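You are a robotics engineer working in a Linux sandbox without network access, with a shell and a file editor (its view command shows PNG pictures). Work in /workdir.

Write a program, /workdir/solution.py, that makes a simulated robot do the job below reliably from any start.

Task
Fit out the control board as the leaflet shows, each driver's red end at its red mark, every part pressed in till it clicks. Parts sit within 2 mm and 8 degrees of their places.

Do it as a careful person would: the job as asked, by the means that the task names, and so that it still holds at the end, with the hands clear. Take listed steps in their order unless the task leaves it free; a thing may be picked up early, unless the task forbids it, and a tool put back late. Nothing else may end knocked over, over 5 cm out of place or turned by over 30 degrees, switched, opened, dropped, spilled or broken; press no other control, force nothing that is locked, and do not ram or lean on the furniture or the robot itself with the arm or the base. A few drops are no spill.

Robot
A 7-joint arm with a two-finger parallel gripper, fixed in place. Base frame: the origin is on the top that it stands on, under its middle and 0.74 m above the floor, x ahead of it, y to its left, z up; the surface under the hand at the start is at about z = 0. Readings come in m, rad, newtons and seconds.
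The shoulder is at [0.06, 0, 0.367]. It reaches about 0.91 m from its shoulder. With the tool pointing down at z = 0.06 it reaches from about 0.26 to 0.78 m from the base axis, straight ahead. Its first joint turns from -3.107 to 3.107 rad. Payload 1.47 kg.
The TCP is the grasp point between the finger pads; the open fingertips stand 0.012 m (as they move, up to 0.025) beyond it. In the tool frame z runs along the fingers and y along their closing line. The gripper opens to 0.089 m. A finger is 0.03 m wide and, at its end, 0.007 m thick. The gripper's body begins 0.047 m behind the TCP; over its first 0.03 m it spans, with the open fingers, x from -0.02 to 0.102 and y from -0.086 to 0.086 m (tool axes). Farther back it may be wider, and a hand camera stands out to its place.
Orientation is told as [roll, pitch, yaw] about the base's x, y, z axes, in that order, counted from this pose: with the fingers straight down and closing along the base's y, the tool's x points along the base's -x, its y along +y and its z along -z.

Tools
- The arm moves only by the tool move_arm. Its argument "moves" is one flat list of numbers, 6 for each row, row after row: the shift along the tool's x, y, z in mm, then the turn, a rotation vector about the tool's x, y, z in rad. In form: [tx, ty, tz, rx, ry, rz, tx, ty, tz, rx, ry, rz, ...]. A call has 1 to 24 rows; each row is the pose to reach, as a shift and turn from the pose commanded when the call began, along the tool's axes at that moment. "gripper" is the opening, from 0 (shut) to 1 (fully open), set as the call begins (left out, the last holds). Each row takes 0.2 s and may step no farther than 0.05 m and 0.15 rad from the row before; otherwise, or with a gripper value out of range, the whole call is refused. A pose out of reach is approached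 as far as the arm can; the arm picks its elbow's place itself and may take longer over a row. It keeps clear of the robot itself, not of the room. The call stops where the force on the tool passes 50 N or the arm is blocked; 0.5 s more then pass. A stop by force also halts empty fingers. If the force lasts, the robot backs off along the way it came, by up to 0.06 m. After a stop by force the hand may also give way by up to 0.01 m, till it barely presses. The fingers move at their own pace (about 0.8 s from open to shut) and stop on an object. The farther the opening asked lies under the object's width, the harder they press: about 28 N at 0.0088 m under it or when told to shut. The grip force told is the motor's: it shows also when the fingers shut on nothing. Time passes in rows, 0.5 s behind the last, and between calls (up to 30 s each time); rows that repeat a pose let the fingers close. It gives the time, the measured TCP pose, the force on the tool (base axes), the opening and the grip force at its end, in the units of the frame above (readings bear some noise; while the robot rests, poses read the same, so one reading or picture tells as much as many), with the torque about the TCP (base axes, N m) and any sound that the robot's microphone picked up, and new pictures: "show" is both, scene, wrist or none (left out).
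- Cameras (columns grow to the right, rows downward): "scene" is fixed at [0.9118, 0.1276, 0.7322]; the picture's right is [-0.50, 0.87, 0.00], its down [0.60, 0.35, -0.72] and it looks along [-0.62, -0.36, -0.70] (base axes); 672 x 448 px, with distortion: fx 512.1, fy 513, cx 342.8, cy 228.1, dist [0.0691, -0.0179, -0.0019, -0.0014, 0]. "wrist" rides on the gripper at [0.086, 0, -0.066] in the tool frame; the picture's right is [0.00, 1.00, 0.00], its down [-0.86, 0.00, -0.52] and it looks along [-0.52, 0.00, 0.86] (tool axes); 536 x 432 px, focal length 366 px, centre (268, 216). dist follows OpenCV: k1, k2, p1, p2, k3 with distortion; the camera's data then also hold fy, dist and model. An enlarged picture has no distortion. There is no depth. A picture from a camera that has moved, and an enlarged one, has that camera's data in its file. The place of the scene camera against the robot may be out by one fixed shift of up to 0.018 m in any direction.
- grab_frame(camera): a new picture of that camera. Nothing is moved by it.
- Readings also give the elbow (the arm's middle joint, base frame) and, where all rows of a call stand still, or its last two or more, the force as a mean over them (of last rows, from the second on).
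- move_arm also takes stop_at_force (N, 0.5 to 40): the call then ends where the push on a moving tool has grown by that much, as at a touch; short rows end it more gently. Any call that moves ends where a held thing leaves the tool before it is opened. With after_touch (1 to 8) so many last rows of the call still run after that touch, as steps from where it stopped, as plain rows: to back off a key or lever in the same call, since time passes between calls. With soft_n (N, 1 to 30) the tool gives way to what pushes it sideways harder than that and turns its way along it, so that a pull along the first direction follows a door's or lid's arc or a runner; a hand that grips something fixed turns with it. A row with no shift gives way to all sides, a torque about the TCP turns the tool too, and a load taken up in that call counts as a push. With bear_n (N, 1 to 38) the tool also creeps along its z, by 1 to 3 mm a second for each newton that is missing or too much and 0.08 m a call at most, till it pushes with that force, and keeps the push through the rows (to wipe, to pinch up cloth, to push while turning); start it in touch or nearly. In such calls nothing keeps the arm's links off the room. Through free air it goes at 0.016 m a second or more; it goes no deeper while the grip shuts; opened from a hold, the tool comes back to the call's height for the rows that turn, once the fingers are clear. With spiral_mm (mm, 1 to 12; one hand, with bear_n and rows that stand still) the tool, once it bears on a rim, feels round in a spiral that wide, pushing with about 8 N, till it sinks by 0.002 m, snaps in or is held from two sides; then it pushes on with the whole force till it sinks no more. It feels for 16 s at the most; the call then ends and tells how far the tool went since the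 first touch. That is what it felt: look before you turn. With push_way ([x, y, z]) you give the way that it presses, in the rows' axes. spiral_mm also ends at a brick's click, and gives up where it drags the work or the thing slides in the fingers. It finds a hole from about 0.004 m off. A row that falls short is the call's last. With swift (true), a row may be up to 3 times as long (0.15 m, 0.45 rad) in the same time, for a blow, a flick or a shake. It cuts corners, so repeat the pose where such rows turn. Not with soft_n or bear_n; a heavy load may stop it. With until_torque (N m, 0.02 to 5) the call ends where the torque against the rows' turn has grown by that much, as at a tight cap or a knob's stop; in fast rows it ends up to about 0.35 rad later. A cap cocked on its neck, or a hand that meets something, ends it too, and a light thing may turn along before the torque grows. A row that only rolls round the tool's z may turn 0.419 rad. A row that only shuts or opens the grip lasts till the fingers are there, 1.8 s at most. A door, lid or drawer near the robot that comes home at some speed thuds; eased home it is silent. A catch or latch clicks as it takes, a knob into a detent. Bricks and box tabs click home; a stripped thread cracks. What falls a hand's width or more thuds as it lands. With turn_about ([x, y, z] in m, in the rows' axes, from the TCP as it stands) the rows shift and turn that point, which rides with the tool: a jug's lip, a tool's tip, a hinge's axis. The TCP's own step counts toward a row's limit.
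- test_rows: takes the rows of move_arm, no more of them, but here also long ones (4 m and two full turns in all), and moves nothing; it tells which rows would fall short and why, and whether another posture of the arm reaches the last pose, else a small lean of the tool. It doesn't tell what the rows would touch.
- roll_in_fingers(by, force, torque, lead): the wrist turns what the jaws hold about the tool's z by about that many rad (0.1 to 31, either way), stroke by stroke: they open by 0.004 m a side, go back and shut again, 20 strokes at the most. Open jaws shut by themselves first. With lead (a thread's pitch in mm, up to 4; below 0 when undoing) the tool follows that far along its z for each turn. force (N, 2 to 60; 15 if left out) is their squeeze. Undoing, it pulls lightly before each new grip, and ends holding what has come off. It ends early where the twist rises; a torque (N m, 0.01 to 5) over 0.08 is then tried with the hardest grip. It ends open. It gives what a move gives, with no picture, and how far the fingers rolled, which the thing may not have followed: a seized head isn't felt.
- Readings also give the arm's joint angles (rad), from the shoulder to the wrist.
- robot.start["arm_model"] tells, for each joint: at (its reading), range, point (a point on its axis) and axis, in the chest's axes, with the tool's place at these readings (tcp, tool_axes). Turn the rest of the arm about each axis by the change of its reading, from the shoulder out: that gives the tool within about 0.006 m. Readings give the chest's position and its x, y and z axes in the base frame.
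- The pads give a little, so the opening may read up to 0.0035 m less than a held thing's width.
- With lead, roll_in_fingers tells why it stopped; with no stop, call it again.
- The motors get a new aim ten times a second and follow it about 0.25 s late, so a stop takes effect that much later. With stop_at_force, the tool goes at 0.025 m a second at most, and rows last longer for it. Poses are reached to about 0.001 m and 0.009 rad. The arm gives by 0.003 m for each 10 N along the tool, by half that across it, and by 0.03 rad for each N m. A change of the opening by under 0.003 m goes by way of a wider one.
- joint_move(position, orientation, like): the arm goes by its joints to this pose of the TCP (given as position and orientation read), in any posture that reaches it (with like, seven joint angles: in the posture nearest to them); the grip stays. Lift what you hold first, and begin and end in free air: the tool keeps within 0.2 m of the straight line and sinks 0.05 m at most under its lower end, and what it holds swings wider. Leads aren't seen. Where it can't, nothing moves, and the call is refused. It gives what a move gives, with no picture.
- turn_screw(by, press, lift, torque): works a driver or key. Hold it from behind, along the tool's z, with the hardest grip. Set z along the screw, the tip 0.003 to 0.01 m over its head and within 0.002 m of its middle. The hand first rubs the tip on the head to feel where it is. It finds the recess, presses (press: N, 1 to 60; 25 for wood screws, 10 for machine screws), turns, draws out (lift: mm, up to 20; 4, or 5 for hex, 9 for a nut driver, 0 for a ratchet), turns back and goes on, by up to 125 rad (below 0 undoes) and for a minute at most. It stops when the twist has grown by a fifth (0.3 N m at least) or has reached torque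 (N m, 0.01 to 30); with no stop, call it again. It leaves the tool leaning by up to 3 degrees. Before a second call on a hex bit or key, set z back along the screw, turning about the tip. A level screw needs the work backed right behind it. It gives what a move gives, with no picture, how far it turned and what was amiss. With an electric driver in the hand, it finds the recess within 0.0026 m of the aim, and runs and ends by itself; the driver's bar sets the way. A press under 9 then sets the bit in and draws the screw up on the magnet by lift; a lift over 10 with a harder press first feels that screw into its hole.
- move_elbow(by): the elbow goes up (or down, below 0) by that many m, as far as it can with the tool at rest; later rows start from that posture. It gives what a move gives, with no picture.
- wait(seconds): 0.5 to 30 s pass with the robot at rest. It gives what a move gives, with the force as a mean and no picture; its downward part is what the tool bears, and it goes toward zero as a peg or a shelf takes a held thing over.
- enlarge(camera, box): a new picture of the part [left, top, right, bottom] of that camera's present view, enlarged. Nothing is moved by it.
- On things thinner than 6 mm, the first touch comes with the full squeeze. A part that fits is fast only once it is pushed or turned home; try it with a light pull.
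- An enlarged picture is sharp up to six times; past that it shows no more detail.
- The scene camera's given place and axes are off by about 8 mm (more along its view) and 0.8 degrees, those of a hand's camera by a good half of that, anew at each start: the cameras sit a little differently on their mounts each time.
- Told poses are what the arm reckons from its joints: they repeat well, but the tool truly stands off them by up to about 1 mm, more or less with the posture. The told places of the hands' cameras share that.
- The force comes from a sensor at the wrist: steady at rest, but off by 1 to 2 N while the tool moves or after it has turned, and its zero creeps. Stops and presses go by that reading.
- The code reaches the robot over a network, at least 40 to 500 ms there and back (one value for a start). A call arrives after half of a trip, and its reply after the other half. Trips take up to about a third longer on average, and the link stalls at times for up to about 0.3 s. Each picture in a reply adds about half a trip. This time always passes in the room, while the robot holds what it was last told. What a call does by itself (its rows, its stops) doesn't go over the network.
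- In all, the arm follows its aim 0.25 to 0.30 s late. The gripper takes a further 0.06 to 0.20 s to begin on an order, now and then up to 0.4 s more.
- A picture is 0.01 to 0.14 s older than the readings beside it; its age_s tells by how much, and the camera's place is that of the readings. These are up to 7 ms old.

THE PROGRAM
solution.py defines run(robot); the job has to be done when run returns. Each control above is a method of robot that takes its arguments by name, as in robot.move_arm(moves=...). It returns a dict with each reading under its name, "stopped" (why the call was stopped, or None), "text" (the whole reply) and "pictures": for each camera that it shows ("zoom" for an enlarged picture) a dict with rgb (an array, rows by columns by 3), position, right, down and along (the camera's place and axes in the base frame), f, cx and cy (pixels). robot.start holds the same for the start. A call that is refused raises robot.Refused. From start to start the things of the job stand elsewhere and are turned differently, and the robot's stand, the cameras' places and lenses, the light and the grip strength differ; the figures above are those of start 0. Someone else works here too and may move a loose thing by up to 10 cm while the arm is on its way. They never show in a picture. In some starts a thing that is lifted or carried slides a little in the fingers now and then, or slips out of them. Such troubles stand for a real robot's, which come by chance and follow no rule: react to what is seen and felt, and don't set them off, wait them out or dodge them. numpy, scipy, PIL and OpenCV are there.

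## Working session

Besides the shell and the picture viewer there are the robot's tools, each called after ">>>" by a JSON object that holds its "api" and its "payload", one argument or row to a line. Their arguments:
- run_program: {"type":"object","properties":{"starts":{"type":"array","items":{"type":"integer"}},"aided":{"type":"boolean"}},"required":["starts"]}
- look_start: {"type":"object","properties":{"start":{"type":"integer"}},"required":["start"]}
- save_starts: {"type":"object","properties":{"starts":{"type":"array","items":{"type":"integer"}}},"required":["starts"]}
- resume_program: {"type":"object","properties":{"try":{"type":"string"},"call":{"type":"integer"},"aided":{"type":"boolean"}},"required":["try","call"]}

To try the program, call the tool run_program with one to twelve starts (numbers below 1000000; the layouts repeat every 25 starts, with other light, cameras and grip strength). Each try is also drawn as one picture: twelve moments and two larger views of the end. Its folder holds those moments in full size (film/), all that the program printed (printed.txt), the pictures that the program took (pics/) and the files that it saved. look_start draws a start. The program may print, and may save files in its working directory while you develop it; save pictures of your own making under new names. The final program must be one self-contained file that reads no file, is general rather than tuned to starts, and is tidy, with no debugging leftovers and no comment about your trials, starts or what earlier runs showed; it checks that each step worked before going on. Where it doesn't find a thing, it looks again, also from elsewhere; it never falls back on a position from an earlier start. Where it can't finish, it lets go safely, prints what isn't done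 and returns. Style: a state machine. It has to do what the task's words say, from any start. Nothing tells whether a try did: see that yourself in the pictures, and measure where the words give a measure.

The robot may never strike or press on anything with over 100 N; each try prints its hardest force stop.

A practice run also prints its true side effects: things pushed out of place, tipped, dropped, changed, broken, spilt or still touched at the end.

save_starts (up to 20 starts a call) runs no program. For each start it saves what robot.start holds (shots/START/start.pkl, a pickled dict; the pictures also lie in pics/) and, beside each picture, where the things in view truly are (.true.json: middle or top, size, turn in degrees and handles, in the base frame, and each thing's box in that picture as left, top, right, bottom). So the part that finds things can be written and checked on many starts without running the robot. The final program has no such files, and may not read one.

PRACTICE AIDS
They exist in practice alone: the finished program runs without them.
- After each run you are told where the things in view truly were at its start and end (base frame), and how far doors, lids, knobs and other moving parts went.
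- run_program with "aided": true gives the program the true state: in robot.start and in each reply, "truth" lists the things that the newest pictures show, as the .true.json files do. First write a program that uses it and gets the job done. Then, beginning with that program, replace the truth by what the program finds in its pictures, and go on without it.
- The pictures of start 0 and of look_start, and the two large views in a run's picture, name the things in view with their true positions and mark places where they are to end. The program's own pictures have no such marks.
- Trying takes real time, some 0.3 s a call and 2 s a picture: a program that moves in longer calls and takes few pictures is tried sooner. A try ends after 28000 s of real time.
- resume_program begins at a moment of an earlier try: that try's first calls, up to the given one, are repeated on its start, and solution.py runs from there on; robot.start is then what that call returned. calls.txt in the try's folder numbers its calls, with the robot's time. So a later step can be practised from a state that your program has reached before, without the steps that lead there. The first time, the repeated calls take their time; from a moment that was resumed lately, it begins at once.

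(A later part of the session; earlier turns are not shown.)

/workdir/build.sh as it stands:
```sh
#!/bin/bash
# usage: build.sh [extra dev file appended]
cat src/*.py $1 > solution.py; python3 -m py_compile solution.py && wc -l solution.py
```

```bash
cd /workdir; cat src/70_plan.py src/40_arm.py
```

```text
# ----------------------------------------------------------------------------
# Planning: how to hold a part, and where to set it down for a new hold.
# ----------------------------------------------------------------------------

SPARE = 7.0               # the fingers open this much wider than a part
LIFT, STANDOFF = 15.0, 35.0   # a part is raised straight up by the first, then taken away by the second
REGRASP = 2.0             # the cost of setting a part down on the way


class Grasps:
    """Many ways to hold a kind of part: the tool's poses in the part's frame, the openings, the costs.
    Grasps with the same orientation share a stance."""

    DEPTHS, SIDEWAYS = (0.35, 0.5, 0.62, 0.72, 0.8, 0.87, 1.05), (0, -5, 5, -9, 9, -13, 13)

    def __init__(self, kind):
        body, angles, rows = kind.solid.with_berth(0), np.arange(-24, 24) * 7.5 * DEG, []
        shares = np.linspace(-0.96, 0.96, 25)
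        for (index, axis, cost), sign, k in itertools.product(kind.handles, (1, -1), range(len(angles))):
            half, closing, side = body.half[index], sign * np.eye(3)[axis], np.eye(3)[1 - axis]
            along = math.sin(angles[k]) * side - math.cos(angles[k]) * EZ
            R, width = np.column_stack([np.cross(closing, along), closing, along]), 2 * half[axis]
            x, _, z = (((shares[:, None, None] * side + shares[:, None] * EZ) * half).reshape(-1, 3) @ R).T
            for share, sideways in itertools.product(self.DEPTHS, self.SIDEWAYS):
                depth = (2 * share - 1) * (np.abs(along) @ half)
                pinched = x[(np.abs(x - sideways) < 15) & (z < depth) & (z > depth - 36)]
                area = 4 * half[1 - axis] * half[2] * len(pinched) / len(x)
                if area > 18:
                    T = pose(R, body.middle[index] + R @ (sideways, 0, depth - fingertip(width)))
                    rows.append((T, width, cost + 40 / area + 0.04 * abs(pinched.mean() - sideways),
                                 4 * k + 2 * axis + (sign > 0)))
        self.poses, self.width, self.cost, self.stance = map(np.array, zip(*rows))
        fits = self.room(np.eye(4), body, np.ones(len(rows), bool), wider=2.4) > 1.0
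        self.poses, self.width, self.cost, self.stance = (x[fits] for x in (self.poses, self.width, self.cost, self.stance))
        self.slack = np.zeros(len(self.poses))   # how far each may cut into the berths

    def plus(self, grasp, width):
        """These grasps and, as the last, the one in which a part is being held."""
        more = copy.copy(self)
        more.poses = np.concatenate([self.poses, grasp[None]])
        more.width, more.cost = np.append(self.width, width), np.append(self.cost, 0)
        more.stance, more.slack = np.append(self.stance, self.stance.max() + 1), np.append(self.slack, 0.6)
        return more

    def room(self, T, obstacles, among, wider=0.0, sweep=0.0):
        """The room round the hand in each grasp of a part at T."""
        room, obstacles = np.full(len(self.poses), -1.0), obstacles.near(T[:3, 3], 270)
        for width in np.unique(self.width[among]):
            chosen = among & (self.width == width)
            room[chosen] = hand(width + wider, sweep).solid.clearance(T @ self.poses[chosen], obstacles)
        return room

    def crowding(self, T, obstacles, among):
        """What each grasp of a part at T costs for its slant and for want of room."""
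        slant = np.arccos(np.clip(-self.poses[:, :3, 2] @ T[2, :3], -1, 1))
        room = self.room(T, obstacles, among & (slant < 76 * DEG), sweep=SPARE) + self.slack
        return np.where(room > 0, 0.8 * (1 - room / 3) ** 2 + 0.5 * slant ** 2, np.inf)


@functools.lru_cache(maxsize=None)
def grasps_of(kind):
    return Grasps(kind)


class Place:
    """A pose that a part may have, and what each grasp costs there. A goal ends the plan."""

    def __init__(self, T, costs, toll=0.0, goal=False, checked=True):
        self.T, self.costs, self.toll, self.goal, self.checked = T, costs, toll, goal, checked


class Approach:
    """The way of the tool to a part: from far, by near, to the grasp."""

    def __init__(self, part_pose, grasp, away, joints):
        self.part_pose, self.grasp, self.away, self.joints = part_pose, grasp, away, joints

    def path(self, part_pose=None):
        tool = (self.part_pose if part_pose is None else part_pose) @ self.grasp
        return shifted(tool, LIFT * EZ + STANDOFF * self.away), shifted(tool, LIFT * EZ), tool


class Carry:
    """One carry of a part: the width at which it is held, the approaches for taking and for leaving it,
    and whether it ends in the socket."""

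    def __init__(self, width, taking, leaving, final):
        self.width, self.taking, self.leaving, self.final = width, taking, leaving, final


class Planner:
    def __init__(self, world):
        self.world, self.failures = world, []   # poses of the tool in which something went wrong

    def plan(self, part, socket, regrasp=REGRASP, width=None):
        """The next carry of a part toward its socket, or with no socket to a free spot; None if there is none.
        A part that is in the hand comes with the width at which it is held."""
        world, kind = self.world, part.kind
        grasps, obstacles = grasps_of(kind), world.obstacles(part)
        if width:
            grasps = grasps.plus(inverse(part.grip), width)
            start = Place(None, np.r_[np.full(len(grasps.cost) - 1, np.inf), 0])
        else:
            start = Place(part.T, self.rate(grasps, part.T, obstacles))
        places = [self.seat(grasps, T, obstacles) for T in world.seats(socket)] if socket else []
        direct = min(((start.costs + grasps.cost + p.costs).min() for p in places), default=np.inf)
        for widen in (False, True)[int(direct > start.costs.min() + regrasp + 2):]:
            if widen and np.isfinite(start.costs).any():
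                places += self.stations(part, grasps, obstacles, regrasp, goal=not socket)
            while chain := self.cheapest(grasps, start, places):
                approaches = self.checked(kind, grasps, chain, obstacles)
                if approaches:
                    return Carry(grasps.width[chain[0][1]], *approaches[:2], bool(socket) and len(chain) == 2)
        return None

    def covering(self, socket, part):
        """Another loose part that lies in the way into a socket, if there is one."""
        way = np.array([shifted(self.world.seats(socket)[0], z * EZ) for z in (socket.kind.foot, LIFT, 2 * LIFT, 0)])
        return next((other for other in self.world.loose if other is not part
                     and socket.kind.solid.clearance(way, other.kind.solid.at(other.T)).min() < 0), None)

    def neighbours(self, part, socket):
        """Other loose parts close to this one or to its socket, the nearest first."""
        places = [part.middle] + ([self.world.seats(socket)[0][:3, 3]] if socket else [])
        distances = {other: np.linalg.norm(other.middle - places, axis=1).min() for other in self.world.loose}
        return sorted((other for other in distances if other is not part and distances[other] < 45), key=distances.get)

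    def checked(self, kind, grasps, chain, obstacles):
        """The approaches along a chain. If one is wanting, the costs are put right and None is given."""
        approaches = []
        for place, g in chain:
            if not place.checked:
                place.costs, place.checked = self.rate(grasps, place.T, obstacles), True
                return None
            in_hand = place.T is None
            approaches.append(None if in_hand else self.approach(kind, place.T, grasps.poses[g], grasps.width[g], obstacles))
            if not in_hand and approaches[-1] is None:
                alike = np.linalg.norm(grasps.poses[:, :3, 3] - grasps.poses[g, :3, 3], axis=1) < 12
                place.costs[alike & (grasps.stance == grasps.stance[g])] = np.inf
                return None
        return approaches

    @staticmethod
    def cheapest(grasps, start, places):
        """The cheapest chain of up to three carries from the start to a goal, as (place, grasp) for each
        taking and leaving; None if there is none."""
        if not places:
            return None
        costs, tolls, goals = (np.array([getattr(p, name) for p in places]) for name in ("costs", "toll", "goal"))
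        levels = [np.where(goals, tolls, np.inf)]   # the cost from each place on, with so many carries left
        for _ in range(2):
            holding = grasps.cost + (costs + levels[-1][:, None]).min(0)
            levels.append(tolls + np.where(goals, 0, (costs + holding).min(1)))
        chain, here = [], start
        while not here.goal:
            total = costs + levels.pop()[:, None] + here.costs + grasps.cost
            k, g = np.unravel_index(total.argmin(), total.shape)
            if not np.isfinite(total[k, g]):
                return None
            chain += [(here, g), (places[k], g)]
            here = places[k]
        return chain

    def rate(self, grasps, T, obstacles, among=True):
        costs = grasps.crowding(T, obstacles, among)
        for tool in self.failures:
            if np.linalg.norm(tool[:3, 3] - T[:3, 3]) < 60:
                likeness_of_turn = np.einsum("nij,ij->n", grasps.poses[:, :3, :3], T[:3, :3].T @ tool[:3, :3])
                costs += 1.2 * (likeness_of_turn > 1 + 2 * math.cos(20 * DEG))
        return self.with_reach(grasps, [T], costs, obstacles)[0]

    def with_reach(self, grasps, poses, costs, obstacles):
        """The costs of the grasps at each of the poses, with the awkwardness of the arm added."""
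        order = np.argsort(costs)[:np.isfinite(costs).sum()]
        stances, first = np.unique(grasps.stance[order], return_index=True)
        awkward = np.full((len(poses), grasps.stance.max() + 1), np.inf)
        if len(stances):
            tools = np.concatenate([T @ grasps.poses[order[first]] for T in poses])
            awkward[:, stances] = self.world.postures(tools, obstacles)[1].reshape(len(poses), -1)
        return costs + awkward[:, grasps.stance]

    def seat(self, grasps, T, obstacles):
        """The socket as a goal. Upright grasps are liked, and those that leave the camera a view of it."""
        lean = np.arccos(np.clip(-grasps.poses[:, 2, 2], -1, 1))
        rays = unit((T @ grasps.poses @ CAMERA)[:, :3, 3] - T[:3, 3])
        sightlines = T[:3, 3] + 4 * EZ + np.array([18, 28, 38])[:, None, None] * rays
        hidden = obstacles.near(T[:3, 3], 60).distances(sightlines).min((0, 2)) < 0
        costs = self.rate(grasps, T, obstacles, lean < 50 * DEG) + 2 * (lean / (20 * DEG)) ** 2 + 0.5 * hidden
        return Place(T, costs, goal=True)

    def stations(self, part, grasps, obstacles, toll, goal):
        """Where the part could be set down: on free spots of the table, or flat over a rack's corner."""
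        spots, places = self.free_spots(part), []
        groups = [([flat_pose(*spot[:2], yaw) @ rest for spot in spots for yaw in np.arange(8) * math.pi / 4],
                   TABLE, 0.1 / steady) for rest, steady in part.kind.rests if steady > 7 * DEG]
        if self.world.racks and not goal:
            corners = [rack.T @ flat_pose(x * RACK.shape.high[0], y * RACK.shape.high[1], math.atan2(y, x), RACK_TOP)
                       for rack in self.world.racks for x in (-1, 1) for y in (-1, 1)]
            support = Solid.joined([TABLE, RACK.solid.at(self.world.racks[0].T)])
            groups += [([T @ perch for T in corners], support, 0.2) for perch in part.kind.perches]
        for poses, support, risk in groups:
            rough = self.with_reach(grasps, poses, grasps.crowding(poses[0], support, True) + 0.1, obstacles)
            places += [Place(T, costs, toll + risk, goal, False) for T, costs in zip(poses, rough)]
        others = self.world.obstacles(part, *self.world.racks)
        return [p for p in places if np.isfinite(p.costs).any() and others.distances(p.T[:3, 3] + 30 * EZ).min() > 25]

    def openness(self, spots, part):
        """How well spots on the table suit a part: by the room round them, and by being within easy reach."""
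        world = self.world
        room = Solid.joined([t.kind.solid.at(t.T) for t in world.things(part)]).distances(spots + 10 * EZ).min(-1)
        radius = np.linalg.norm((spots - world.arm.kinematics.points[0])[..., :2], axis=-1)
        local = apply(inverse(world.board.T), spots)[..., :2]
        outside = np.linalg.norm(local - np.clip(local, *(WORK_AREA + [[60], [-60]])), axis=-1)
        return np.minimum(room, 110) - 0.4 * np.maximum(np.abs(radius - 460) - 60, 0) - outside

    def free_spots(self, part):
        """Two open spots on the table, well apart."""
        board, ((x0, y0), (x1, y1)) = self.world.board, WORK_AREA
        spots = apply(board.T, [(x, y, 0) for x in range(x0, x1, 15) for y in range(y0, y1, 15)])
        merit = self.openness(spots, part) - 0.03 * np.linalg.norm(spots - board.middle, axis=1)
        first = spots[merit.argmax()]
        return first, spots[np.where(np.linalg.norm(spots - first, axis=1) > 170, merit, -np.inf).argmax()]

    def approach(self, kind, T, grasp, width, obstacles):
        """A free way to and from a grasp: straight from above, or else along the fingers."""
        world, tool, empty = self.world, T @ grasp, hand(width, SPARE).solid
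        laden = Solid.joined([empty, kind.solid.at(inverse(grasp))])
        (joints,), (awkward,) = world.postures(tool[None], obstacles)
        rising = np.array([shifted(tool, share * LIFT * EZ) for share in (0.25, 0.5, 0.75)])
        if not np.isfinite(awkward) or empty.clearance(rising, obstacles).min() <= 0:
            return None
        for away in (EZ, -tool[:3, 2], unit(-tool[:3, 2] * [1, 1, 0.3])):
            leaving = np.array([shifted(tool, LIFT * EZ + share * STANDOFF * away) for share in np.linspace(0, 1, 6)])
            postures, awkward = world.arm.kinematics.inverse(leaving, near=joints)
            room = laden.clearance(leaving, obstacles, 8.0)
            if np.isfinite(awkward).all() and room.min() > 0 and room[-1] > 6 and world.arm_clearance(postures, obstacles).min() > 3:
                return Approach(T, grasp, away, postures[-1])
        return None

    def strokes(self, part):
        """Pushes that take a part toward open ground, the best first: (direction, length, gain)."""
        others, body = self.world.obstacles(part), part.kind.solid.with_berth(0)
        lengths, found = np.arange(0, 131, 10.0), []
        for angle in np.arange(24) * 15 * DEG:
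            way = turn(EZ * angle) @ EX
            room = body.clearance(np.array([shifted(part.T, 2 * EZ + s * way) for s in lengths]), others)
            free = np.minimum.accumulate(room) > min(room[0], 1.0) - 0.4
            merit = self.openness(part.middle * [1, 1, 0] + lengths[:, None] * way, part)
            gain = np.where(free & (lengths > 15), merit - merit[0] - 0.05 * lengths, -np.inf)
            if np.isfinite(gain).any():
                found.append((way, lengths[gain.argmax()], gain.max()))
        return sorted(found, key=lambda stroke: -stroke[2])

    def rake(self, part):
        """A push of the shut fingers against a part that cannot be grasped where it lies: the tool's poses
        above the start, at the start and at the end, and the posture for the first. None if there is none."""
        world, shut = self.world, hand(0)
        others, every = (world.obstacles(*without).near(part.middle, 400) for without in ([part], []))
        corners = shut.shape.corners.reshape(-1, 3)
        foot = part.middle * [1, 1, 0] + EZ * (max(part.kind.lowest(part.T), 0) + 1.2)
        starts, costs = [], []   # for a push along x
        for roll, pitch, side in itertools.product((0, -15, 15, -25, 25, -33, 33, -42, 42), (0, -12, 12, -25, 25), (-1, 1)):
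            R = turn(EX * pitch * DEG) @ turn(EY * roll * DEG) @ turn(EZ * side * math.pi / 2) @ FINGERS_DOWN
            points = corners @ R.T
            low = points[points[:, 2] < points[:, 2].min() + 3]
            edge = np.array([low[:, 0].max(), (low[:, 1].min() + low[:, 1].max()) / 2, low[:, 2].min()])
            for aside, back in itertools.product((0, -5, 5, -10, 10), (9, 12, 15, 18, 22, 28, 36)):
                starts.append(pose(R, np.array([-back, aside, 0]) - edge))
                costs.append(abs(roll) / 40 + abs(pitch) / 12 + abs(aside) / (4 if pitch else 8) + back / 30)
        for way, length, _ in self.strokes(part):
            poses, cost = flat_pose(*foot[:2], heading(way), foot[2]) @ np.array(starts), np.array(costs)
            for tool in self.failures:
                cost[np.linalg.norm(poses[:, :3, 3] - tool[:3, 3], axis=1) < 8] = np.inf
            stroke = (length + 8) * way
            for shift in [z * EZ for z in (0, 10, 25, 50)] + [share * stroke for share in np.linspace(0.1, 1, 10)]:
                poses, cost = poses[np.isfinite(cost)], cost[np.isfinite(cost)]
                obstacles = others if shift @ way > 0 else every
                cost[shut.solid.clearance(pose(position=shift) @ poses, obstacles) < 0.3] = np.inf
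            best = np.argsort(cost)[:np.isfinite(cost).sum()]
            best = best[np.unique(poses[best, :3, :3].round(3), axis=0, return_index=True)[1]]
            if len(best):
                paths = np.stack([pose(position=shift) @ poses[best] for shift in (50 * EZ, 0 * EZ, stroke)], 1)
                joints, awkward = world.postures(paths.reshape(-1, 4, 4), others)
                total = cost[best] + awkward.reshape(-1, 3).max(1)
                if np.isfinite(total).any():
                    return paths[total.argmin()], joints[3 * total.argmin()]
        return None

# ----------------------------------------------------------------------------
# The arm.
# ----------------------------------------------------------------------------

FINGERS_DOWN = np.diag([-1.0, 1.0, -1.0])
CAMERA_TILT = 0.544
CAMERA = pose(np.column_stack([EY, (-math.cos(CAMERA_TILT), 0, -math.sin(CAMERA_TILT)),
                               (-math.sin(CAMERA_TILT), 0, math.cos(CAMERA_TILT))]), (86.2, 0, -65.1))
WIDEST = 88.9
GIVE = 0.3   # mm that the arm yields for each N along the tool


class Kinematics:
    """Joint angles to poses and back, for many at once."""

    LEVER = 200.0   # mm that count as much as one rad
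    LINK_BALLS = ((2, 4, 75.0, 1), (4, 5, 56.0, 6), (5, 7, 50.0, 2))   # from joint, to joint, radius, count

    def __init__(self, start):
        model = start["arm_model"]
        chest = pose(np.array(start["chest axes"]).T, 1000 * np.array(start["chest position"]))
        self.rest, self.limits = np.array(model["at"]), np.array(model["range"]).T + [[0.15], [-0.15]]
        self.limits[0, 3], self.limits[1, 3] = 0.62, self.limits[1, 3] + 0.1
        self.axes = unit(np.array(model["axis"]) @ chest[:3, :3].T)
        self.points = apply(chest, 1000 * np.array(model["point"]))
        self.tool = chest @ pose(np.array(model["tool_axes"]).T, 1000 * np.array(model["tcp"]))
        self.tool[:3, :3] = turn(rotvec(self.tool[:3, :3]))

    def forward(self, joints):
        """The tool's poses, and the joints' points and axes."""
        R, t, points, axes = np.eye(3), np.zeros((len(joints), 3)), [], []
        for axis, point, angle in zip(self.axes, self.points, (joints - self.rest).T):
            K = np.cross(np.eye(3), axis)
            points.append(R @ point + t)
            R = R @ (np.eye(3) + np.sin(angle)[:, None, None] * K + (1 - np.cos(angle))[:, None, None] * (K @ K))
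            t = points[-1] - R @ point
            axes.append(R @ axis)
        poses = np.tile(np.eye(4), (len(joints), 1, 1))
        poses[:, :3, :3], poses[:, :3, 3] = R, t
        return poses @ self.tool, np.stack(points, 1), np.stack(axes, 1)

    def balls(self, joints):
        """Balls that cover the elbow, the forearm and the wrist: their middles and radii."""
        points = self.forward(joints)[1]
        middles = [points[:, a - 1] + share * (points[:, b - 1] - points[:, a - 1])
                   for a, b, _, count in self.LINK_BALLS for share in np.arange(1, count + 1) / count]
        return np.stack(middles, 1), np.concatenate([[radius] * count for _, _, radius, count in self.LINK_BALLS])

    def inverse(self, goals, near=None):
        """Joint angles for the goals, with the elbow up or else near a given posture, and how
        awkward each is (infinite if it is out of reach)."""
        joints = np.zeros((len(goals), 7))
        if near is None:
            wrist = goals[:, :3, 3] - 240 * goals[:, :3, 2] - self.points[0]
            joints[:] = (0, 0.4, 0, 1.8, 0, 0.9, 0)
            joints[:, 0] = np.arctan2(wrist[:, 1], wrist[:, 0])
            miss = rotvec(goals[:, :3, :3].transpose(0, 2, 1) @ self.forward(joints)[0][:, :3, :3])
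            joints[:, 6] = wrap(-miss[:, 2])
            liked, liking = np.zeros(7), np.array([0, 0, 60, 0, 8, 0, 0])
        else:
            joints[:] = liked = near
            liking = np.full(7, 10)
        for step in range(28):
            poses, points, axes = self.forward(joints)
            miss = np.c_[goals[:, :3, 3] - poses[:, :3, 3],
                         self.LEVER * rotvec(goals[:, :3, :3] @ poses[:, :3, :3].transpose(0, 2, 1))]
            jacobian = np.concatenate([np.cross(axes, poses[:, None, :3, 3] - points), self.LEVER * axes], 2)
            beyond = joints - np.clip(joints, *self.limits)
            if near is None and step < 14:
                joints[:, 6], beyond[:, 6] = wrap(joints[:, 6]), 0
            barrier, damping = 3000.0 * (beyond != 0), 4000.0 * 0.7 ** step + 20
            normal = jacobian @ jacobian.transpose(0, 2, 1) + np.eye(7) * (liking + barrier + damping)[:, None]
            pull = (jacobian @ miss[..., None])[..., 0] - liking * (joints - liked) - barrier * beyond
            change = np.linalg.solve(normal, pull[..., None])[..., 0]
            joints += change / np.maximum(np.abs(change).max(1, keepdims=True) / 0.5, 1)
        ease = np.linalg.svd(jacobian, compute_uv=False)[:, -1]
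        awkward = np.abs(joints[:, 2]) + 0.2 * np.abs(joints[:, 4]) + 15 / np.maximum(ease, 1)
        reached = (np.linalg.norm(miss, axis=1) < 1.5) & (np.abs(beyond).max(1) < 0.05) & (ease > 10)
        return joints, np.where(reached, awkward, np.inf)


class Trouble(Exception):
    """A step did not work."""


class Arm:
    """The robot's controls, in this program's units."""

    def __init__(self, robot):
        self.robot, self.kinematics = robot, Kinematics(robot.start)
        self.clicks = 0        # how many have been heard
        self.note(robot.start)
        self.aim = self.tool   # the commanded pose
        self.asked = WIDEST    # the commanded opening

    def note(self, reply):
        R = Rotation.from_euler("xyz", reply["orientation"]).as_matrix() @ FINGERS_DOWN
        self.tool = pose(R, 1000 * np.array(reply["position"]))
        self.joints, self.opening = np.array(reply["joint angles"]), 1000 * reply["gripper_width"]
        self.force, self.stopped, self.text = np.array(reply["ft_force"]), reply["stopped"], reply["text"]
        self.clicks += bool(re.search(r"heard:.*(snap|click)", self.text))

    def rows(self, poses):
        local = [inverse(self.aim) @ T for T in poses]
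        return [float(x) for T in local for x in np.r_[T[:3, 3], rotvec(T[:3, :3])]]

    def slide(self, *goals, step=20.0, **options):
        """Go through the goals in straight lines, step mm to a row. Tells whether it got there."""
        path = [self.aim]
        for goal in goals:
            start, twist = path[-1], difference(goal, path[-1])
            count = math.ceil(max(np.linalg.norm(twist[:3]) / step, np.linalg.norm(twist[3:]) / 0.08, 1e-3))
            path += [nudged(start, twist * (k + 1) / count) for k in range(count)]
        for first in range(1, len(path), 24):
            piece = path[first:first + 24]
            self.note(self.robot.move_arm(moves=self.rows(piece), **options))
            if self.stopped:
                self.aim = self.reached_on(path[first - 1:first + 24])
                return False
            self.aim = piece[-1]
        if np.linalg.norm(self.aim[:3, 3] - self.tool[:3, 3]) > 3 + 1.5 * GIVE * np.linalg.norm(self.force):
            self.aim = self.tool
            return False
        return True

    def reached_on(self, path):
        """The place on a path that the tool has come to."""
        fine = [nudged(a, difference(b, a) * share) for a, b in zip(path, path[1:]) for share in np.linspace(0, 1, 11)]
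        nearest = min(fine, key=lambda T: np.linalg.norm(T[:3, 3] - self.tool[:3, 3]))
        return nearest if np.linalg.norm(nearest[:3, 3] - self.tool[:3, 3]) < 2.5 else self.tool

    def swing(self, goal, joints):
        """Go by the joints. Tells whether the robot took the order."""
        angles = Rotation.from_matrix(goal[:3, :3] @ FINGERS_DOWN).as_euler("xyz")
        try:
            self.note(self.robot.joint_move(position=(goal[:3, 3] / 1000).tolist(), orientation=angles.tolist(),
                                            like=joints.tolist()))
        except self.robot.Refused:
            return False
        self.aim = self.tool if self.stopped else goal
        if self.stopped or np.linalg.norm(goal[:3, 3] - self.tool[:3, 3]) > 6:
            raise Trouble(f"the arm did not get through ({self.stopped})")
        return True

    def grip(self, opening):
        if abs(opening - self.asked) > 0.5:
            self.asked = min(opening, WIDEST)
            self.note(self.robot.move_arm(moves=[0.0] * 18, gripper=self.asked / WIDEST))
            for _ in range(3):
                before = self.opening
                if abs(before - self.asked) < 1.0:
                    break
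                self.rest()
                if abs(self.opening - before) < 0.5:
                    break

    def rest(self):
        self.note(self.robot.wait(seconds=0.5))
```

```bash
cd /workdir; cat src/10_geometry.py; cat dev/lg.sh dev/mo.py dev/replay.py dev/lib.py
```

```text
import copy
import functools
import itertools
import math
import re

import cv2
import numpy as np
from scipy.optimize import least_squares
from scipy.spatial import ConvexHull
from scipy.spatial.transform import Rotation

# ----------------------------------------------------------------------------
# Geometry. Lengths are in mm, angles in rad, poses are 4 x 4 matrices.
# ----------------------------------------------------------------------------

EX, EY, EZ = np.eye(3)
DEG = math.pi / 180


def pose(rotation=None, position=(0, 0, 0)):
    T = np.eye(4)
    if rotation is not None:
        T[:3, :3] = rotation
    T[:3, 3] = position
    return T


def inverse(T):
    return pose(T[:3, :3].T, -T[:3, :3].T @ T[:3, 3])


def apply(T, points):
    return np.asarray(points, float) @ T[:3, :3].T + T[:3, 3]


def turn(vector):
    return cv2.Rodrigues(np.asarray(vector, float))[0]


def rotvec(R):
    return Rotation.from_matrix(R).as_rotvec()


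def unit(v):
    return v / np.maximum(np.linalg.norm(v, axis=-1, keepdims=True), 1e-12)


def wrap(angle):
    return (angle + math.pi) % (2 * math.pi) - math.pi


def shifted(T, shift):
    return pose(T[:3, :3], T[:3, 3] + shift)


def nudged(T, twist):
    """T shifted by twist[:3] and turned about its own origin by twist[3:]."""
    return pose(turn(twist[3:]) @ T[:3, :3], T[:3, 3] + twist[:3])


def difference(A, B):
    """The twist that takes B to A."""
    return np.r_[A[:3, 3] - B[:3, 3], rotvec(A[:3, :3] @ B[:3, :3].T)]


def flat_pose(x, y, yaw, z=0.0):
    return pose(turn(EZ * yaw), (x, y, z))


def aligning(a, b):
    """The least turn that takes the direction a to b."""
    axis = np.cross(a, b)
    if np.linalg.norm(axis) < 1e-6:
        axis = 1e-6 * np.cross(a, np.eye(3)[np.abs(a).argmin()])
    return turn(unit(axis) * math.acos(np.clip(a @ b, -1, 1)))


def heading(v):
    return math.atan2(v[1], v[0])


def box(material, x, y, z, bevel=0.0):
    """A box by its extents; a single number stands for a size about zero."""
    spans = [(-s / 2, s / 2) if np.isscalar(s) else s for s in (x, y, z)]
    return material, [s[0] for s in spans], [s[1] for s in spans], bevel


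def span(middle, size):
    return middle - size / 2, middle + size / 2


CORNERS = np.array(list(itertools.product((0, 1), repeat=3)))


class Shape:
    """A rigid thing made of coloured boxes, with points sampled on their edges."""

    def __init__(self, boxes, spacing=1.0):
        self.boxes = boxes
        self.material = np.array([MATERIALS.index(b[0]) for b in boxes])
        self.lo = np.array([b[1] for b in boxes], float)
        self.hi = np.array([b[2] for b in boxes], float)
        self.bevel = np.array([b[3] for b in boxes], float)
        self.corners = self.lo[:, None] + CORNERS * (self.hi - self.lo)[:, None]
        self.low, self.high = self.lo.min(0), self.hi.max(0)
        self.middle = (self.low + self.high) / 2
        self.radius = np.linalg.norm(self.high - self.low) / 2
        rows = []
        for k, axis, s, t in itertools.product(range(len(boxes)), range(3), (0, 1), (0, 1)):
            length = self.hi[k, axis] - self.lo[k, axis]
            usable = length - 2 * self.bevel[k] - 0.5
            if usable < 0.1:
                continue
            count = max(1, round(usable / spacing))
            for share in 0.5 + ((np.arange(count) + 0.5) / count - 0.5) * usable / length:
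                rows.append((k, axis, s, t, share))
        self.edge_rows = rows = np.array(rows)
        self.edge_box, axis = rows[:, 0].astype(int), rows[:, 1].astype(int)
        self.along = np.eye(3)[axis]
        first, second = np.eye(3)[(axis + 1) % 3], np.eye(3)[(axis + 2) % 3]
        self.side1, self.side2 = first * (2 * rows[:, 2:3] - 1), second * (2 * rows[:, 3:4] - 1)
        self.share = first * rows[:, 2:3] + second * rows[:, 3:4] + self.along * rows[:, 4:5]
        self.edge = self.lo[self.edge_box] + self.share * (self.hi - self.lo)[self.edge_box]

    def cast(self, origin, rays, shrink=0.0):
        """For each ray: where it first meets a box (in ray lengths), the box, the face's axis."""
        inv = (1 / np.where(np.abs(rays) < 1e-9, 1e-9, rays)).astype(np.float32)
        inset = np.minimum(shrink, 0.45 * (self.hi - self.lo))
        lo, hi = (self.lo + inset - origin).astype(np.float32), (self.hi - inset - origin).astype(np.float32)
        enter, leave = [], None
        for axis in range(3):
            a, b = inv[:, axis, None] * lo[:, axis], inv[:, axis, None] * hi[:, axis]
            enter.append(np.minimum(a, b))
            leave = np.maximum(a, b) if leave is None else np.minimum(leave, np.maximum(a, b))
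        depth = np.maximum(np.maximum(enter[0], enter[1]), enter[2])
        depth[(depth > leave) | (leave < 0)] = np.inf
        hit, index = depth.argmin(1), np.arange(len(rays))
        return depth[index, hit], hit, np.argmax([e[index, hit] for e in enter], axis=0)


class Solid:
    """Oriented boxes for keeping things apart. Each box wants a berth of its own."""

    def __init__(self, middle, axes, half, berth):
        self.middle, self.axes, self.half, self.berth = middle, axes, half, berth

    @classmethod
    def of(cls, boxes, berth=0.0):
        lo, hi = (np.array([b[k] for b in boxes], float) for k in (1, 2))
        return cls((lo + hi) / 2, np.tile(np.eye(3), (len(lo), 1, 1)), (hi - lo) / 2, berth + np.zeros(len(lo)))

    @classmethod
    def joined(cls, solids):
        return cls(*(np.concatenate(x) for x in zip(*((s.middle, s.axes, s.half, s.berth) for s in solids))))

    def at(self, T):
        return Solid(apply(T, self.middle), T[:3, :3] @ self.axes, self.half, self.berth)

    def with_berth(self, berth):
        return Solid(self.middle, self.axes, self.half, np.full(len(self.half), float(berth)))

    def near(self, point, reach):
        chosen = self.distances(point) < reach
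        return Solid(self.middle[chosen], self.axes[chosen], self.half[chosen], self.berth[chosen])

    def distances(self, points):
        """From each point to each box, less the box's berth."""
        local = points @ self.axes.transpose(1, 0, 2).reshape(3, 3 * len(self.half))
        local = local.reshape(*points.shape[:-1], len(self.half), 3) - np.einsum("ni,nij->nj", self.middle, self.axes)
        return np.linalg.norm(np.maximum(np.abs(local) - self.half, 0), axis=-1) - self.berth

    def clearance(self, poses, other, enough=3.0):
        """For each of the poses: the room that is left between this solid, put there, and the other."""
        middle = self.middle @ poses[:, :3, :3].transpose(0, 2, 1) + poses[:, None, :3, 3]
        reach = np.linalg.norm(self.half, axis=1) + self.berth + enough
        k, a, b = np.nonzero(other.distances(middle) < reach[:, None])
        gaps = box_gaps(middle[k, a], poses[k, :3, :3] @ self.axes[a], self.half[a],
                        other.middle[b], other.axes[b], other.half[b]) - self.berth[a] - other.berth[b]
        room = np.full(len(poses), enough)
        np.minimum.at(room, k, gaps)
        return room


def box_gaps(middle_a, axes_a, half_a, middle_b, axes_b, half_b):
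    """The widest gap along any separating axis, for pairs of boxes; below 0 where they overlap."""
    R = axes_a.transpose(0, 2, 1) @ axes_b
    t, size = np.einsum("nij,ni->nj", axes_a, middle_b - middle_a), np.abs(R)
    faces_a = np.abs(t) - half_a - np.einsum("njk,nk->nj", size, half_b)
    faces_b = np.abs(np.einsum("nj,njk->nk", t, R)) - half_b - np.einsum("nj,njk->nk", half_a, size)
    i, j = [1, 2, 0], [2, 0, 1]
    edges = (np.abs(t[:, j, None] * R[:, i] - t[:, i, None] * R[:, j])
             - half_a[:, i, None] * size[:, j] - half_a[:, j, None] * size[:, i]
             - half_b[:, None, i] * size[:, :, j] - half_b[:, None, j] * size[:, :, i])
    edges = np.where(size < 0.999, edges / np.sqrt(np.maximum(1 - R ** 2, 1e-6)), -np.inf)
    return np.maximum(np.maximum(faces_a, faces_b).max(1), edges.max((1, 2)))
#!/bin/bash
# lg.sh RUN[_startS] [t0 t1]
for d in $(ls -d /workdir/runs/$1 /workdir/runs/$1_start* 2>/dev/null); do f=$d/log.txt; echo "#### $(basename $d)"
if [ -n "$3" ]; then grep -v "footprints\|boardfit\|leaffit" $f | awk -v a=$2 -v b=$3 '$1>=a && $1<=b' | cut -c1-170
else grep "SEATED\|PRINT\|GIVE_UP\|SEARCH\|RECOVER\|REPLAN\|RAKE\|LAY_DOWN\|LOOK_FOR\|FEEL\|PUSH\|None\|BAD\|calib\|thud\|EXC" $f | grep -v "${SKIP:-zzzz}" | cut -c1-150; fi; done
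import sys,glob,cv2,numpy as np,os
# usage: [CROP=] [SC=] mo.py run cols (numbers | pattern)...  -> tmp/a.png
run=glob.glob('runs/'+sys.argv[1]+'*')[0]; cols=int(sys.argv[2]); fs=[]
for a in sys.argv[3:]:
    if a.isdigit(): fs+=sorted(glob.glob(f'{run}/dbg/{int(a):03d}_*.jpg'))
    elif '-' in a and a.replace('-','').isdigit():
        for k in range(int(a.split('-')[0]),int(a.split('-')[1])+1): fs+=sorted(glob.glob(f'{run}/dbg/{k:03d}_*.jpg'))
    else: fs+=sorted(glob.glob(f'{run}/dbg/*{a}*.jpg'))
C=int(os.environ.get('CROP',0)); SC=float(os.environ.get('SC',1)); ims=[]
for f in fs:
    a=cv2.imread(f)[:432,:536]; im=np.zeros((432,536,3),np.uint8); im[:a.shape[0],:a.shape[1]]=a
    if C: t=im[:20,:C].copy(); im=im[216-C//2:216+C//2,268-C//2:268+C//2].copy(); im[:20]=t
    if SC!=1: im=cv2.resize(im,None,fx=SC,fy=SC,interpolation=cv2.INTER_AREA)
    ims.append(im)
while len(ims)%cols: ims.append(np.zeros_like(ims[0]))
cv2.imwrite('tmp/a.png',np.vstack([np.hstack(ims[i:i+cols]) for i in range(0,len(ims),cols)]))
exec(open('/workdir/dev/lib.py').read())
class R: pass
def sl(T): return math.acos(np.clip(-T[2,2],-1,1))/DEG
def world_of(run,n):
    s=int(rundir(run).split('start')[1])%25
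    r=R(); r.start=pickle.load(open(f'/workdir/shots/{s}/start.pkl','rb')); w=World(Arm(r)); w.unknown=LOW
    d=pickle.load(open(f'{rundir(run)}/dbg/{n:03d}.pkl','rb'))
    for k,T in d['things']:
        if k=='board': w.board=Thing(BOARD,T)
        elif k=='leaflet': w.leaflet=Thing(LEAFLET,T)
        elif k=='rack': w.racks.append(Thing(RACK,T))
        elif k=='stray': w.strays.append(Thing(Kind('stray',[box('none',20,20,(0,25))],spacing=100.),T))
        elif k!='stand':
            so=[so for so in SOCKETS if so.kind.name==k and any(np.abs(S-T).max()<1e-3 for S in w.seats(so))]
            if so: w.seated[so[0]]=Thing(KINDS[k],T)
            else: w.loose.append(Thing(KINDS[k],T))
    return w
SO={s.name:s for s in SOCKETS}; fi=lambda x:int(np.isfinite(x).sum())
import glob,pickle,time,sys,os,json
for _f in sorted(glob.glob('/workdir/src/*.py')): exec(compile(open(_f).read(),_f,'exec'))
np.set_printoptions(precision=2,suppress=True,linewidth=170)
KINDS={k.name:k for k in PART_KINDS+(BOARD,RACK,LEAFLET,STAND)}
def rundir(r): return glob.glob('/workdir/runs/'+(r if '_' in str(r) else '%03d*'%int(r)))[0]
def load(run,n):
    d=pickle.load(open(f'{rundir(run)}/dbg/{n:03d}.pkl','rb')); T=d['T']
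    v=View(dict(rgb=cv2.imdecode(d['rgb'],1),right=T[:3,0],down=T[:3,1],along=T[:3,2],position=T[:3,3]/1000,f=d['f'],cx=d['centre'][0]+.5,cy=d['centre'][1]+.5),None,d['gains'])
    v.told=d['told']; v.tool=v.told@inverse(CAMERA)
    v.hiding=[Thing(Kind(nm,b,spacing=100.) if b else KINDS[nm],T) for nm,T,b in d['hiding']]
    return v,d
def draw(view,items,k=1,C=0,text=''):
    im=np.ascontiguousarray((255*np.clip(view.rgb*(view.gains/255),0,1)**.75).astype('u1'))
    if k!=1: im=cv2.resize(im,None,fx=k,fy=k,interpolation=cv2.INTER_CUBIC)
    for shape,T in items:
        e=Edges(shape,T,view,5000)
        for p in (view.project(apply(T,e.points))+.5)*k-.5: cv2.circle(im,tuple(int(round(v*16)) for v in p),10,(255,0,255),-1,cv2.LINE_AA,4)
    out=np.zeros((432*k,536*k,3),'u1'); im=im[:432*k,:536*k]; out[:im.shape[0],:im.shape[1]]=im
    if C: out=out[(216-C//2)*k:(216+C//2)*k,(268-C//2)*k:(268+C//2)*k].copy()
    cv2.putText(out,text,(3,14),0,0.5,(255,255,0),1); return out
def sheet(ims,cols,name='tmp/a.png',sc=1):
    ims=list(ims)
    while len(ims)%cols: ims.append(0*ims[0])
    im=np.vstack([np.hstack(ims[i:i+cols]) for i in range(0,len(ims),cols)])[:,:,::-1]
    cv2.imwrite(name,im if sc==1 else cv2.resize(im,None,fx=sc,fy=sc,interpolation=cv2.INTER_AREA))
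def fitdims(build,P0,views,Ts,reaches=(1,.7,.5,.35,.25,.25),sig=1.0,zsig=1.5,spacing=0.7,priors=None):
    """fit named dims of a boxes() builder to views, each with own pose"""
    keys=list(P0); p0=np.array([P0[k] for k in keys],float); p=p0.copy(); Ts=list(Ts); T0=list(Ts); n=len(p)
    mk=lambda p:build(type('o',(),dict(zip(keys,p))))
    for reach in reaches:
        sh=Shape(mk(p),spacing); H=np.eye(n)/sig**2; g=(p-p0)/sig**2; keep=[]
        dlo=[];dhi=[];db=[]
        for i in range(n):
            q=p.copy(); q[i]+=1e-3; B=mk(q); dlo.append((np.array([b[1] for b in B])-sh.lo)/1e-3); dhi.append((np.array([b[2] for b in B])-sh.hi)/1e-3); db.append((np.array([b[3] for b in B])-sh.bevel)/1e-3)
        dlo,dhi,db=map(np.array,(dlo,dhi,db))
        for k,v in enumerate(views):
            pr=stiffness((2,2,zsig),0.05,v.T[:3,:3]) if priors is None else priors[k]
            Ts[k]=T=fit_edges(sh,Ts[k],[v],pr,(reach,),T0[k],2000)[0]
            e=Edges(sh,T,v,2000)
            if len(e.index)<6: continue
            e.search(T,reach); r,J=e.linearised(T); b=sh.edge_box[e.index]; s=sh.share[e.index]
            dP=dlo[:,b]*(1-s)+dhi[:,b]*s+e.rounding*db[:,b,None]
            Jd=np.einsum('pnk,nk->np',dP,J[:,:3]@T[:3,:3]); w=0.1*e.weight/(max(e.reach/4,.5)**2+r**2)
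            A=(J.T*w)@J+pr; Bm=(J.T*w)@Jd; gp=(J.T*w)@r+pr@difference(T,T0[k])
            H+=(Jd.T*w)@Jd-Bm.T@np.linalg.solve(A,Bm); g+=(Jd.T*w)@r-Bm.T@np.linalg.solve(A,gp)
        p=p-np.linalg.solve(H,g)
    print({k:(round(float(a),2),round(float(s),2)) for k,a,s in zip(keys,p,np.sqrt(np.diag(np.linalg.inv(H))))})
    return Shape(mk(p),spacing),Ts
def unpack(d):
    T=d['T']
    v=View(dict(rgb=cv2.imdecode(d['rgb'],1),right=T[:3,0],down=T[:3,1],along=T[:3,2],position=T[:3,3]/1000,f=d['f'],cx=d['centre'][0]+.5,cy=d['centre'][1]+.5),None,d['gains'])
    v.told=d['told']; v.tool=v.told@inverse(CAMERA)
    v.hiding=[Thing(Kind(nm,b,spacing=100.) if b else KINDS[nm],T) for nm,T,b in d['hiding']]
    return v
def fitshared(build,P0,groups,reaches=(1.5,1,.7,.5,.35,.25,.25),sig=1.0,vs=0.2,spacing=0.7):
    """groups: [T, views]; shared pose per group, small shift per view"""
    keys=list(P0); p0=np.array([P0[k] for k in keys],float); p=p0.copy(); n=len(p); mk=lambda p:build(type('o',(),dict(zip(keys,p))))
    Ts=[g[0] for g in groups]; S=[np.zeros((len(g[1]),3)) for g in groups]; N=n+6*len(groups)+3*sum(len(s) for s in S)
    for reach in reaches:
      for it in range(2):
        sh=Shape(mk(p),spacing); H=np.eye(N)*1e-3; g=np.zeros(N); H[:n,:n]=np.eye(n)/sig**2; g[:n]=(p-p0)/sig**2; dlo=[];dhi=[];db=[]
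        for i in range(n):
            q=p.copy(); q[i]+=1e-3; B=mk(q); dlo.append((np.array([b[1] for b in B])-sh.lo)/1e-3); dhi.append((np.array([b[2] for b in B])-sh.hi)/1e-3); db.append((np.array([b[3] for b in B])-sh.bevel)/1e-3)
        dlo,dhi,db=map(np.array,(dlo,dhi,db)); o=n+6*len(groups); idx=[]
        for k,(_,views) in enumerate(groups):
            for j,v in enumerate(views):
                H[o:o+3,o:o+3]+=np.eye(3)/vs**2; g[o:o+3]+=S[k][j]/vs**2; T=shifted(Ts[k],S[k][j]); e=Edges(sh,T,v,2000); idx.append((k,j,o)); o+=3
                if len(e.index)<6: continue
                e.search(T,reach); r,J=e.linearised(T); b=sh.edge_box[e.index]; s=sh.share[e.index]
                Jd=np.einsum('pnk,nk->np',dlo[:,b]*(1-s)+dhi[:,b]*s+e.rounding*db[:,b,None],J[:,:3]@T[:3,:3]); w=0.1*e.weight/(max(e.reach/4,.5)**2+r**2)
                A=np.c_[Jd,J,J[:,:3]]; ix=np.r_[:n,n+6*k:n+6*k+6,o-3:o]; H[np.ix_(ix,ix)]+=(A.T*w)@A; g[ix]+=(A.T*w)@r
        d=-np.linalg.solve(H,g); p=p+d[:n]; Ts=[nudged(T,d[n+6*k:n+6*k+6]) for k,T in enumerate(Ts)]
        for k,j,o in idx: S[k][j]+=d[o:o+3]
    print({k:(round(float(a),2),round(float(s),2)) for k,a,s in zip(keys,p,np.sqrt(np.diag(np.linalg.inv(H))))}); print('view shifts rms',np.concatenate(S).std(0),'lowest',[round(apply(T,sh.corners.reshape(-1,3))[:,2].min(),2) for T in Ts])
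    return Shape(mk(p),spacing),Ts,S
def partgroups(name):
    return [[T,[unpack(v) for v in vs]] for f in sorted(glob.glob('/workdir/runs/018*/parts.pkl')) for k,T,vs in pickle.load(open(f,'rb')) if k==name]
```

```bash
cd /workdir; ./build.sh "dev/hooks.py dev/hooks2.py"; python3 dev/mo.py 018_start8 3 54 56 57 62 72 74 85 86 103; grep -n "#5[0-9] \|#6[0-9] \|#7[0-9] \|#8[0-9] " runs/018_start8/log.txt | head -5; dev/lg.sh 018_start8 0 2000 | awk '/#50 /,/#104 /' | head -150
```

```text
2251 solution.py
101:  263   grip #50 q 0.89 s 0.87  change [-0.13 -0.09 -0.12 | -0.0 -0.1 -0.0] w 14.0 
102:  264   grip #51 q 0.89 s 0.87  change [0.01 -0.01 -0.00 | 0.0 0.1 0.1] w 14.0 
105:  266   #52 board here [0.06 -0.10 -0.22 | 0.0 -0.0 0.0]
110:  268   #53 board here [0.01 -0.08 0.05 | 0.0 -0.1 0.1]
115:  276   #54 id axis driver mid [300.6 258.4  23.8] yaw -91 tilt 29 q 0.70 s 0.62 (free 0.70 0.62 low 9.2) FREE d 315 3.9s
  263   grip #50 q 0.89 s 0.87  change [-0.13 -0.09 -0.12 | -0.0 -0.1 -0.0] w 14.0 
  264   grip #51 q 0.89 s 0.87  change [0.01 -0.01 -0.00 | 0.0 0.1 0.1] w 14.0 
  266   #52 board here [0.06 -0.10 -0.22 | 0.0 -0.0 0.0]
  267    ! t365 [295.5 260.1  65.8] F [-2.1  0.   6.2] stopped in row 5: force
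  268 == ALIGN Y t365
  268   #53 board here [0.01 -0.08 0.05 | 0.0 -0.1 0.1]
  268 PRINT Trouble: the part has slipped out of the fingers.
  268 == RECOVER Y t365
  270 == LOOK_FOR_IT Y t369
  276   #54 id axis driver mid [300.6 258.4  23.8] yaw -91 tilt 29 q 0.70 s 0.62 (free 0.70 0.62 low 9.2) FREE d 315 3.9s
  276 #55 scan: loose 11 racks 7 strays 11
  276 == INSPECT Y t372
  281   #56 id STRAY axis driver mid [298.5 256.4  21.3] yaw -94 tilt 29 q 0.69 s 0.54 (free 0.69 0.54 low 6.5) FREE d 180 3.3s
  287   #57 id STRAY axis driver mid [298.3 256.4  22.1] yaw -96 tilt 14 q 0.65 s 0.48 (free 0.65 0.48 low 8.0) FREE d 181 5.3s
  287 #58 scan: loose 10 racks 7 strays 13
  293   #59 id STRAY axis driver mid [299.3 256.8  15.5] yaw 8 tilt 56 q 0.58 s 0.37 (free 0.58 0.37 low 1.6) FREE d 181 3.5s
  297   #60 id STRAY axis driver mid [304.1 257.7  17.7] yaw -1 tilt 75 q 0.55 s 0.57 (free 0.55 0.57 low 3.7) FREE d 179 4.3s
  297 #61 scan: loose 10 racks 7 strays 13
  304   #62 id axis driver mid [298.6 262.8  20.6] yaw -89 tilt 33 q 0.74 s 0.63 (free 0.74 0.63 low 5.5) FREE d 242 3.2s
  304 #63 scan: loose 11 racks 7 strays 11
  304   plan axis driver None 0.5s
  304 == RAKE Y t400
  305 PRINT Trouble: cannot reshape array of size 0 into shape (0,14,newaxis,3).
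  305 EXC Traceback (most recent call last):
  305 == RECOVER Y t400
  306 == INSPECT Y t405
  310   #64 id STRAY axis driver mid [299.2 261.8  22.4] yaw -88 tilt 32 q 0.73 s 0.60 (free 0.73 0.60 low 7.3) FREE d 174 2.7s
  314   #65 id STRAY axis driver mid [298.  263.6  19.9] yaw -89 tilt 28 q 0.66 s 0.53 (free 0.66 0.53 low 5.1) FREE d 178 4.1s
  314 #66 scan: loose 10 racks 7 strays 13
  320   #67 id STRAY axis driver mid [301.9 258.6  27.1] yaw -88 tilt 37 q 0.73 s 0.53 (free 0.73 0.53 low 11.7) FREE d 234 3.1s
  320 #68 scan: loose 10 racks 7 strays 12
  323   #69 id axis driver mid [303.2 259.3  30.5] yaw -90 tilt 85 q 0.73 s 0.65 (free 0.73 0.65 low 19.8) FREE d 171 1.0s
  323 #70 scan: loose 11 racks 7 strays 11
  324   plan axis driver w11.0 slant 20>8 final False to [ 90. 412.  11.] grip [22.9  0.  23.3] 1.3s
  324 == REACH Y t422
  327   refit #71 q 0.63 s 0.33 [1.12 -0.10 0.85 | 0.4 -0.1 -0.8]
  327 == INSPECT Y t430
  333   #72 id axis driver mid [299.3 258.5  23.9] yaw -89 tilt 36 q 0.76 s 0.64 (free 0.76 0.64 low 8.8) FREE d 183 4.6s
  334 #73 scan: loose 11 racks 7 strays 11
  336   plan axis driver w11.0 slant 6>30 final False to [ 90. 406.   6.] grip [ 6.7  0.  36.3] 2.2s
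  336 == REACH Y t433
  339   refit #74 q 0.85 s 0.82 [2.40 0.91 4.24 | -1.9 -2.2 -0.2]
  339 == INSPECT Y t442
  341   #75 id STRAY axis driver mid [297.  259.2  26.9] yaw 90 tilt 6 q 0.75 s 0.51 (free 0.75 0.51 low 14.4) FREE d 177 1.0s
  346   #76 id axis driver mid [302.8 259.2  28.9] yaw -90 tilt 34 q 0.75 s 0.65 (free 0.75 0.65 low 14.1) FREE d 170 5.1s
  346 #77 scan: loose 11 racks 7 strays 12
  349   plan axis driver w13.9 slant 34>0 final False to [ 466. -150.    6.] grip [ 0.   1.6 34.3] 2.2s
  349 == REACH Y t446
  353   refit #78 q 0.79 s 0.86 [-0.69 0.21 0.56 | -0.4 -3.7 -0.4]
  354    ! t461 [281.3 260.   58.7] F [-1.2  0.7  0.8] stopped in row 11: force
  354 PRINT Trouble: the hand met something on its way.
  354 == RECOVER Y t462
  355 == INSPECT Y t465
  361   #79 id axis driver mid [301.2 259.6  28.5] yaw -90 tilt 51 q 0.78 s 0.69 (free 0.78 0.69 low 14.0) FREE d 176 3.7s
  361 #80 scan: loose 11 racks 7 strays 11
  363   plan axis driver w11.0 slant 32>14 final False to [ 90. 399.  11.] grip [-23.8   0.   27.2] 1.4s
  363 == REACH Y t470
  366   refit #81 q 0.90 s 0.86 [0.64 -0.44 1.00 | 0.1 0.3 -0.8]
  368   refit #82 q 0.88 s 0.89 [0.13 -0.01 0.05 | 0.0 -0.0 -0.1]
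  369    fingers 0.0 -> 11.2 F [-0.2  0.   0.3]
  371 == BRING Y t491
  373   grip #84 q 0.42 s 0.50 BAD change [0.00 0.00 0.00 | 0.0 0.0 0.0] w 6.8 
  373 == LAY_DOWN Y t491
  373    ! t492 [301.  258.3 111.4] F [ 0.  -0.9  0.6] stopped: the held thing left the tool; the commanded pose is now the measured one
  373 PRINT Trouble: the arm did not get through (the held thing left the tool; the commanded pose is now the measured one).
  373 == RECOVER Y t492
  373 == LOOK_FOR_IT Y t493
  378   #85 id STRAY extruder driver mid [297.8 255.1  33.6] yaw 91 tilt 176 q 0.00 s 0.34 (free 0.00 0.34 low 21.4) FREE d 293 2.7s
  378 #86 scan: loose 10 racks 7 strays 12
  378 == INSPECT Y t497
  381   #87 id axis driver mid [400.4 491.8  11.5] yaw -105 tilt 0 q 0.90 s 0.88 (free 0.92 0.91 low -0.8) rest d 178 1.1s
  381 #88 scan: loose 10 racks 7 strays 12
  382   plan axis driver w13.9 slant 0>0 final True to [298. 259.  19.] grip [ 0.  -1.6 35.8] 0.7s
  382 == REACH Y t502
  386   refit #89 q 0.91 s 0.87 [0.40 0.24 -0.50 | 0.7 -0.1 -0.1]
  387   refit #90 q 0.00 s 0.11 [-0.10 0.23 0.21 | 0.0 0.1 0.0]
  387 PRINT Trouble: the part is no longer between the fingers.
  387 == RECOVER Y t516
  388 == INSPECT Y t519
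  391   #91 id axis driver mid [329.3 492.4  11.5] yaw -106 tilt 0 q 0.87 s 0.84 (free 0.92 0.92 low -1.4) rest d 192 1.4s
  391 #92 scan: loose 10 racks 7 strays 12
  391 == INSPECT Y t522
  394   #93 id axis driver mid [328.8 492.4  11.5] yaw -105 tilt 0 q 0.82 s 0.88 (free 0.83 0.90 low -1.0) rest d 178 1.3s
  394 #94 scan: loose 10 racks 7 strays 12
  395   plan axis driver w13.9 slant 0>0 final True to [298. 259.  19.] grip [ 0.   1.6 35.8] 0.8s
  395 == REACH Y t525
  398   refit #95 q 0.89 s 0.87 [-0.09 0.51 -0.69 | -0.5 0.3 0.0]
  399   refit #96 q 0.88 s 0.87 [-0.16 -0.25 -0.05 | -0.2 -0.1 0.1]
  400    fingers 0.0 -> 14.0 F [-0.1  0.2  0.5]
  402 == BRING Y t543
  403   grip #97 q 0.89 s 0.89  change [-0.07 0.91 0.24 | -0.5 0.1 0.1] w 14.0 
  404   grip #98 q 0.88 s 0.86  change [0.03 0.01 -0.05 | 0.1 -0.2 0.0] w 14.0 
  406   #99 board here [-0.11 -0.15 -0.36 | 0.0 -0.0 0.0]
  407 == ALIGN Y t549
  408   #100 board here [-0.14 -0.08 -0.46 | 0.0 -0.0 -0.0]
  409   grip #101 q 0.89 s 0.86  change [-0.03 0.00 -0.03 | -0.1 -0.3 0.1] w 14.0 OFF [0.43 0.04 9.12 | 0.1 -0.4 -0.1]
  410   grip #102 q 0.89 s 0.86  change [-0.14 0.01 0.15 | -0.0 -0.0 -0.1] w 14.0 OFF [0.14 0.28 8.14 | 0.1 0.2 0.1]
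  410 == PRESS Y t551
  411    PRESS 4 at [0.10 0.02 5.03 | 0.1 0.1 0.1] w 14.0
  413    PRESS 7 at [0.10 0.16 4.64 | 0.1 0.1 0.1] w 14.0
  414    PRESS 11 at [-0.12 -0.14 4.14 | 0.1 -0.2 0.1] w 14.0
  417    PRESS 15 at [-1.87 0.62 2.63 | 0.1 -0.2 0.5] w 14.0
  419    PRESS 19 at [-3.34 0.60 2.04 | 0.4 -0.1 0.4] w 14.0
  422    PRESS 24 at [-4.39 0.57 0.24 | 0.5 0.3 0.3] w 14.0
  422 == FEEL Y t571
  423   grip #103 q 0.66 s 0.63  change [-0.04 -0.27 -1.00 | 1.1 2.1 0.5] w 14.0 OFF [-4.30 0.58 1.20 | -0.7 2.5 -0.1]
  424   #104 board here [-0.14 -0.23 -0.33 | 0.0 -0.0 -0.0]
```

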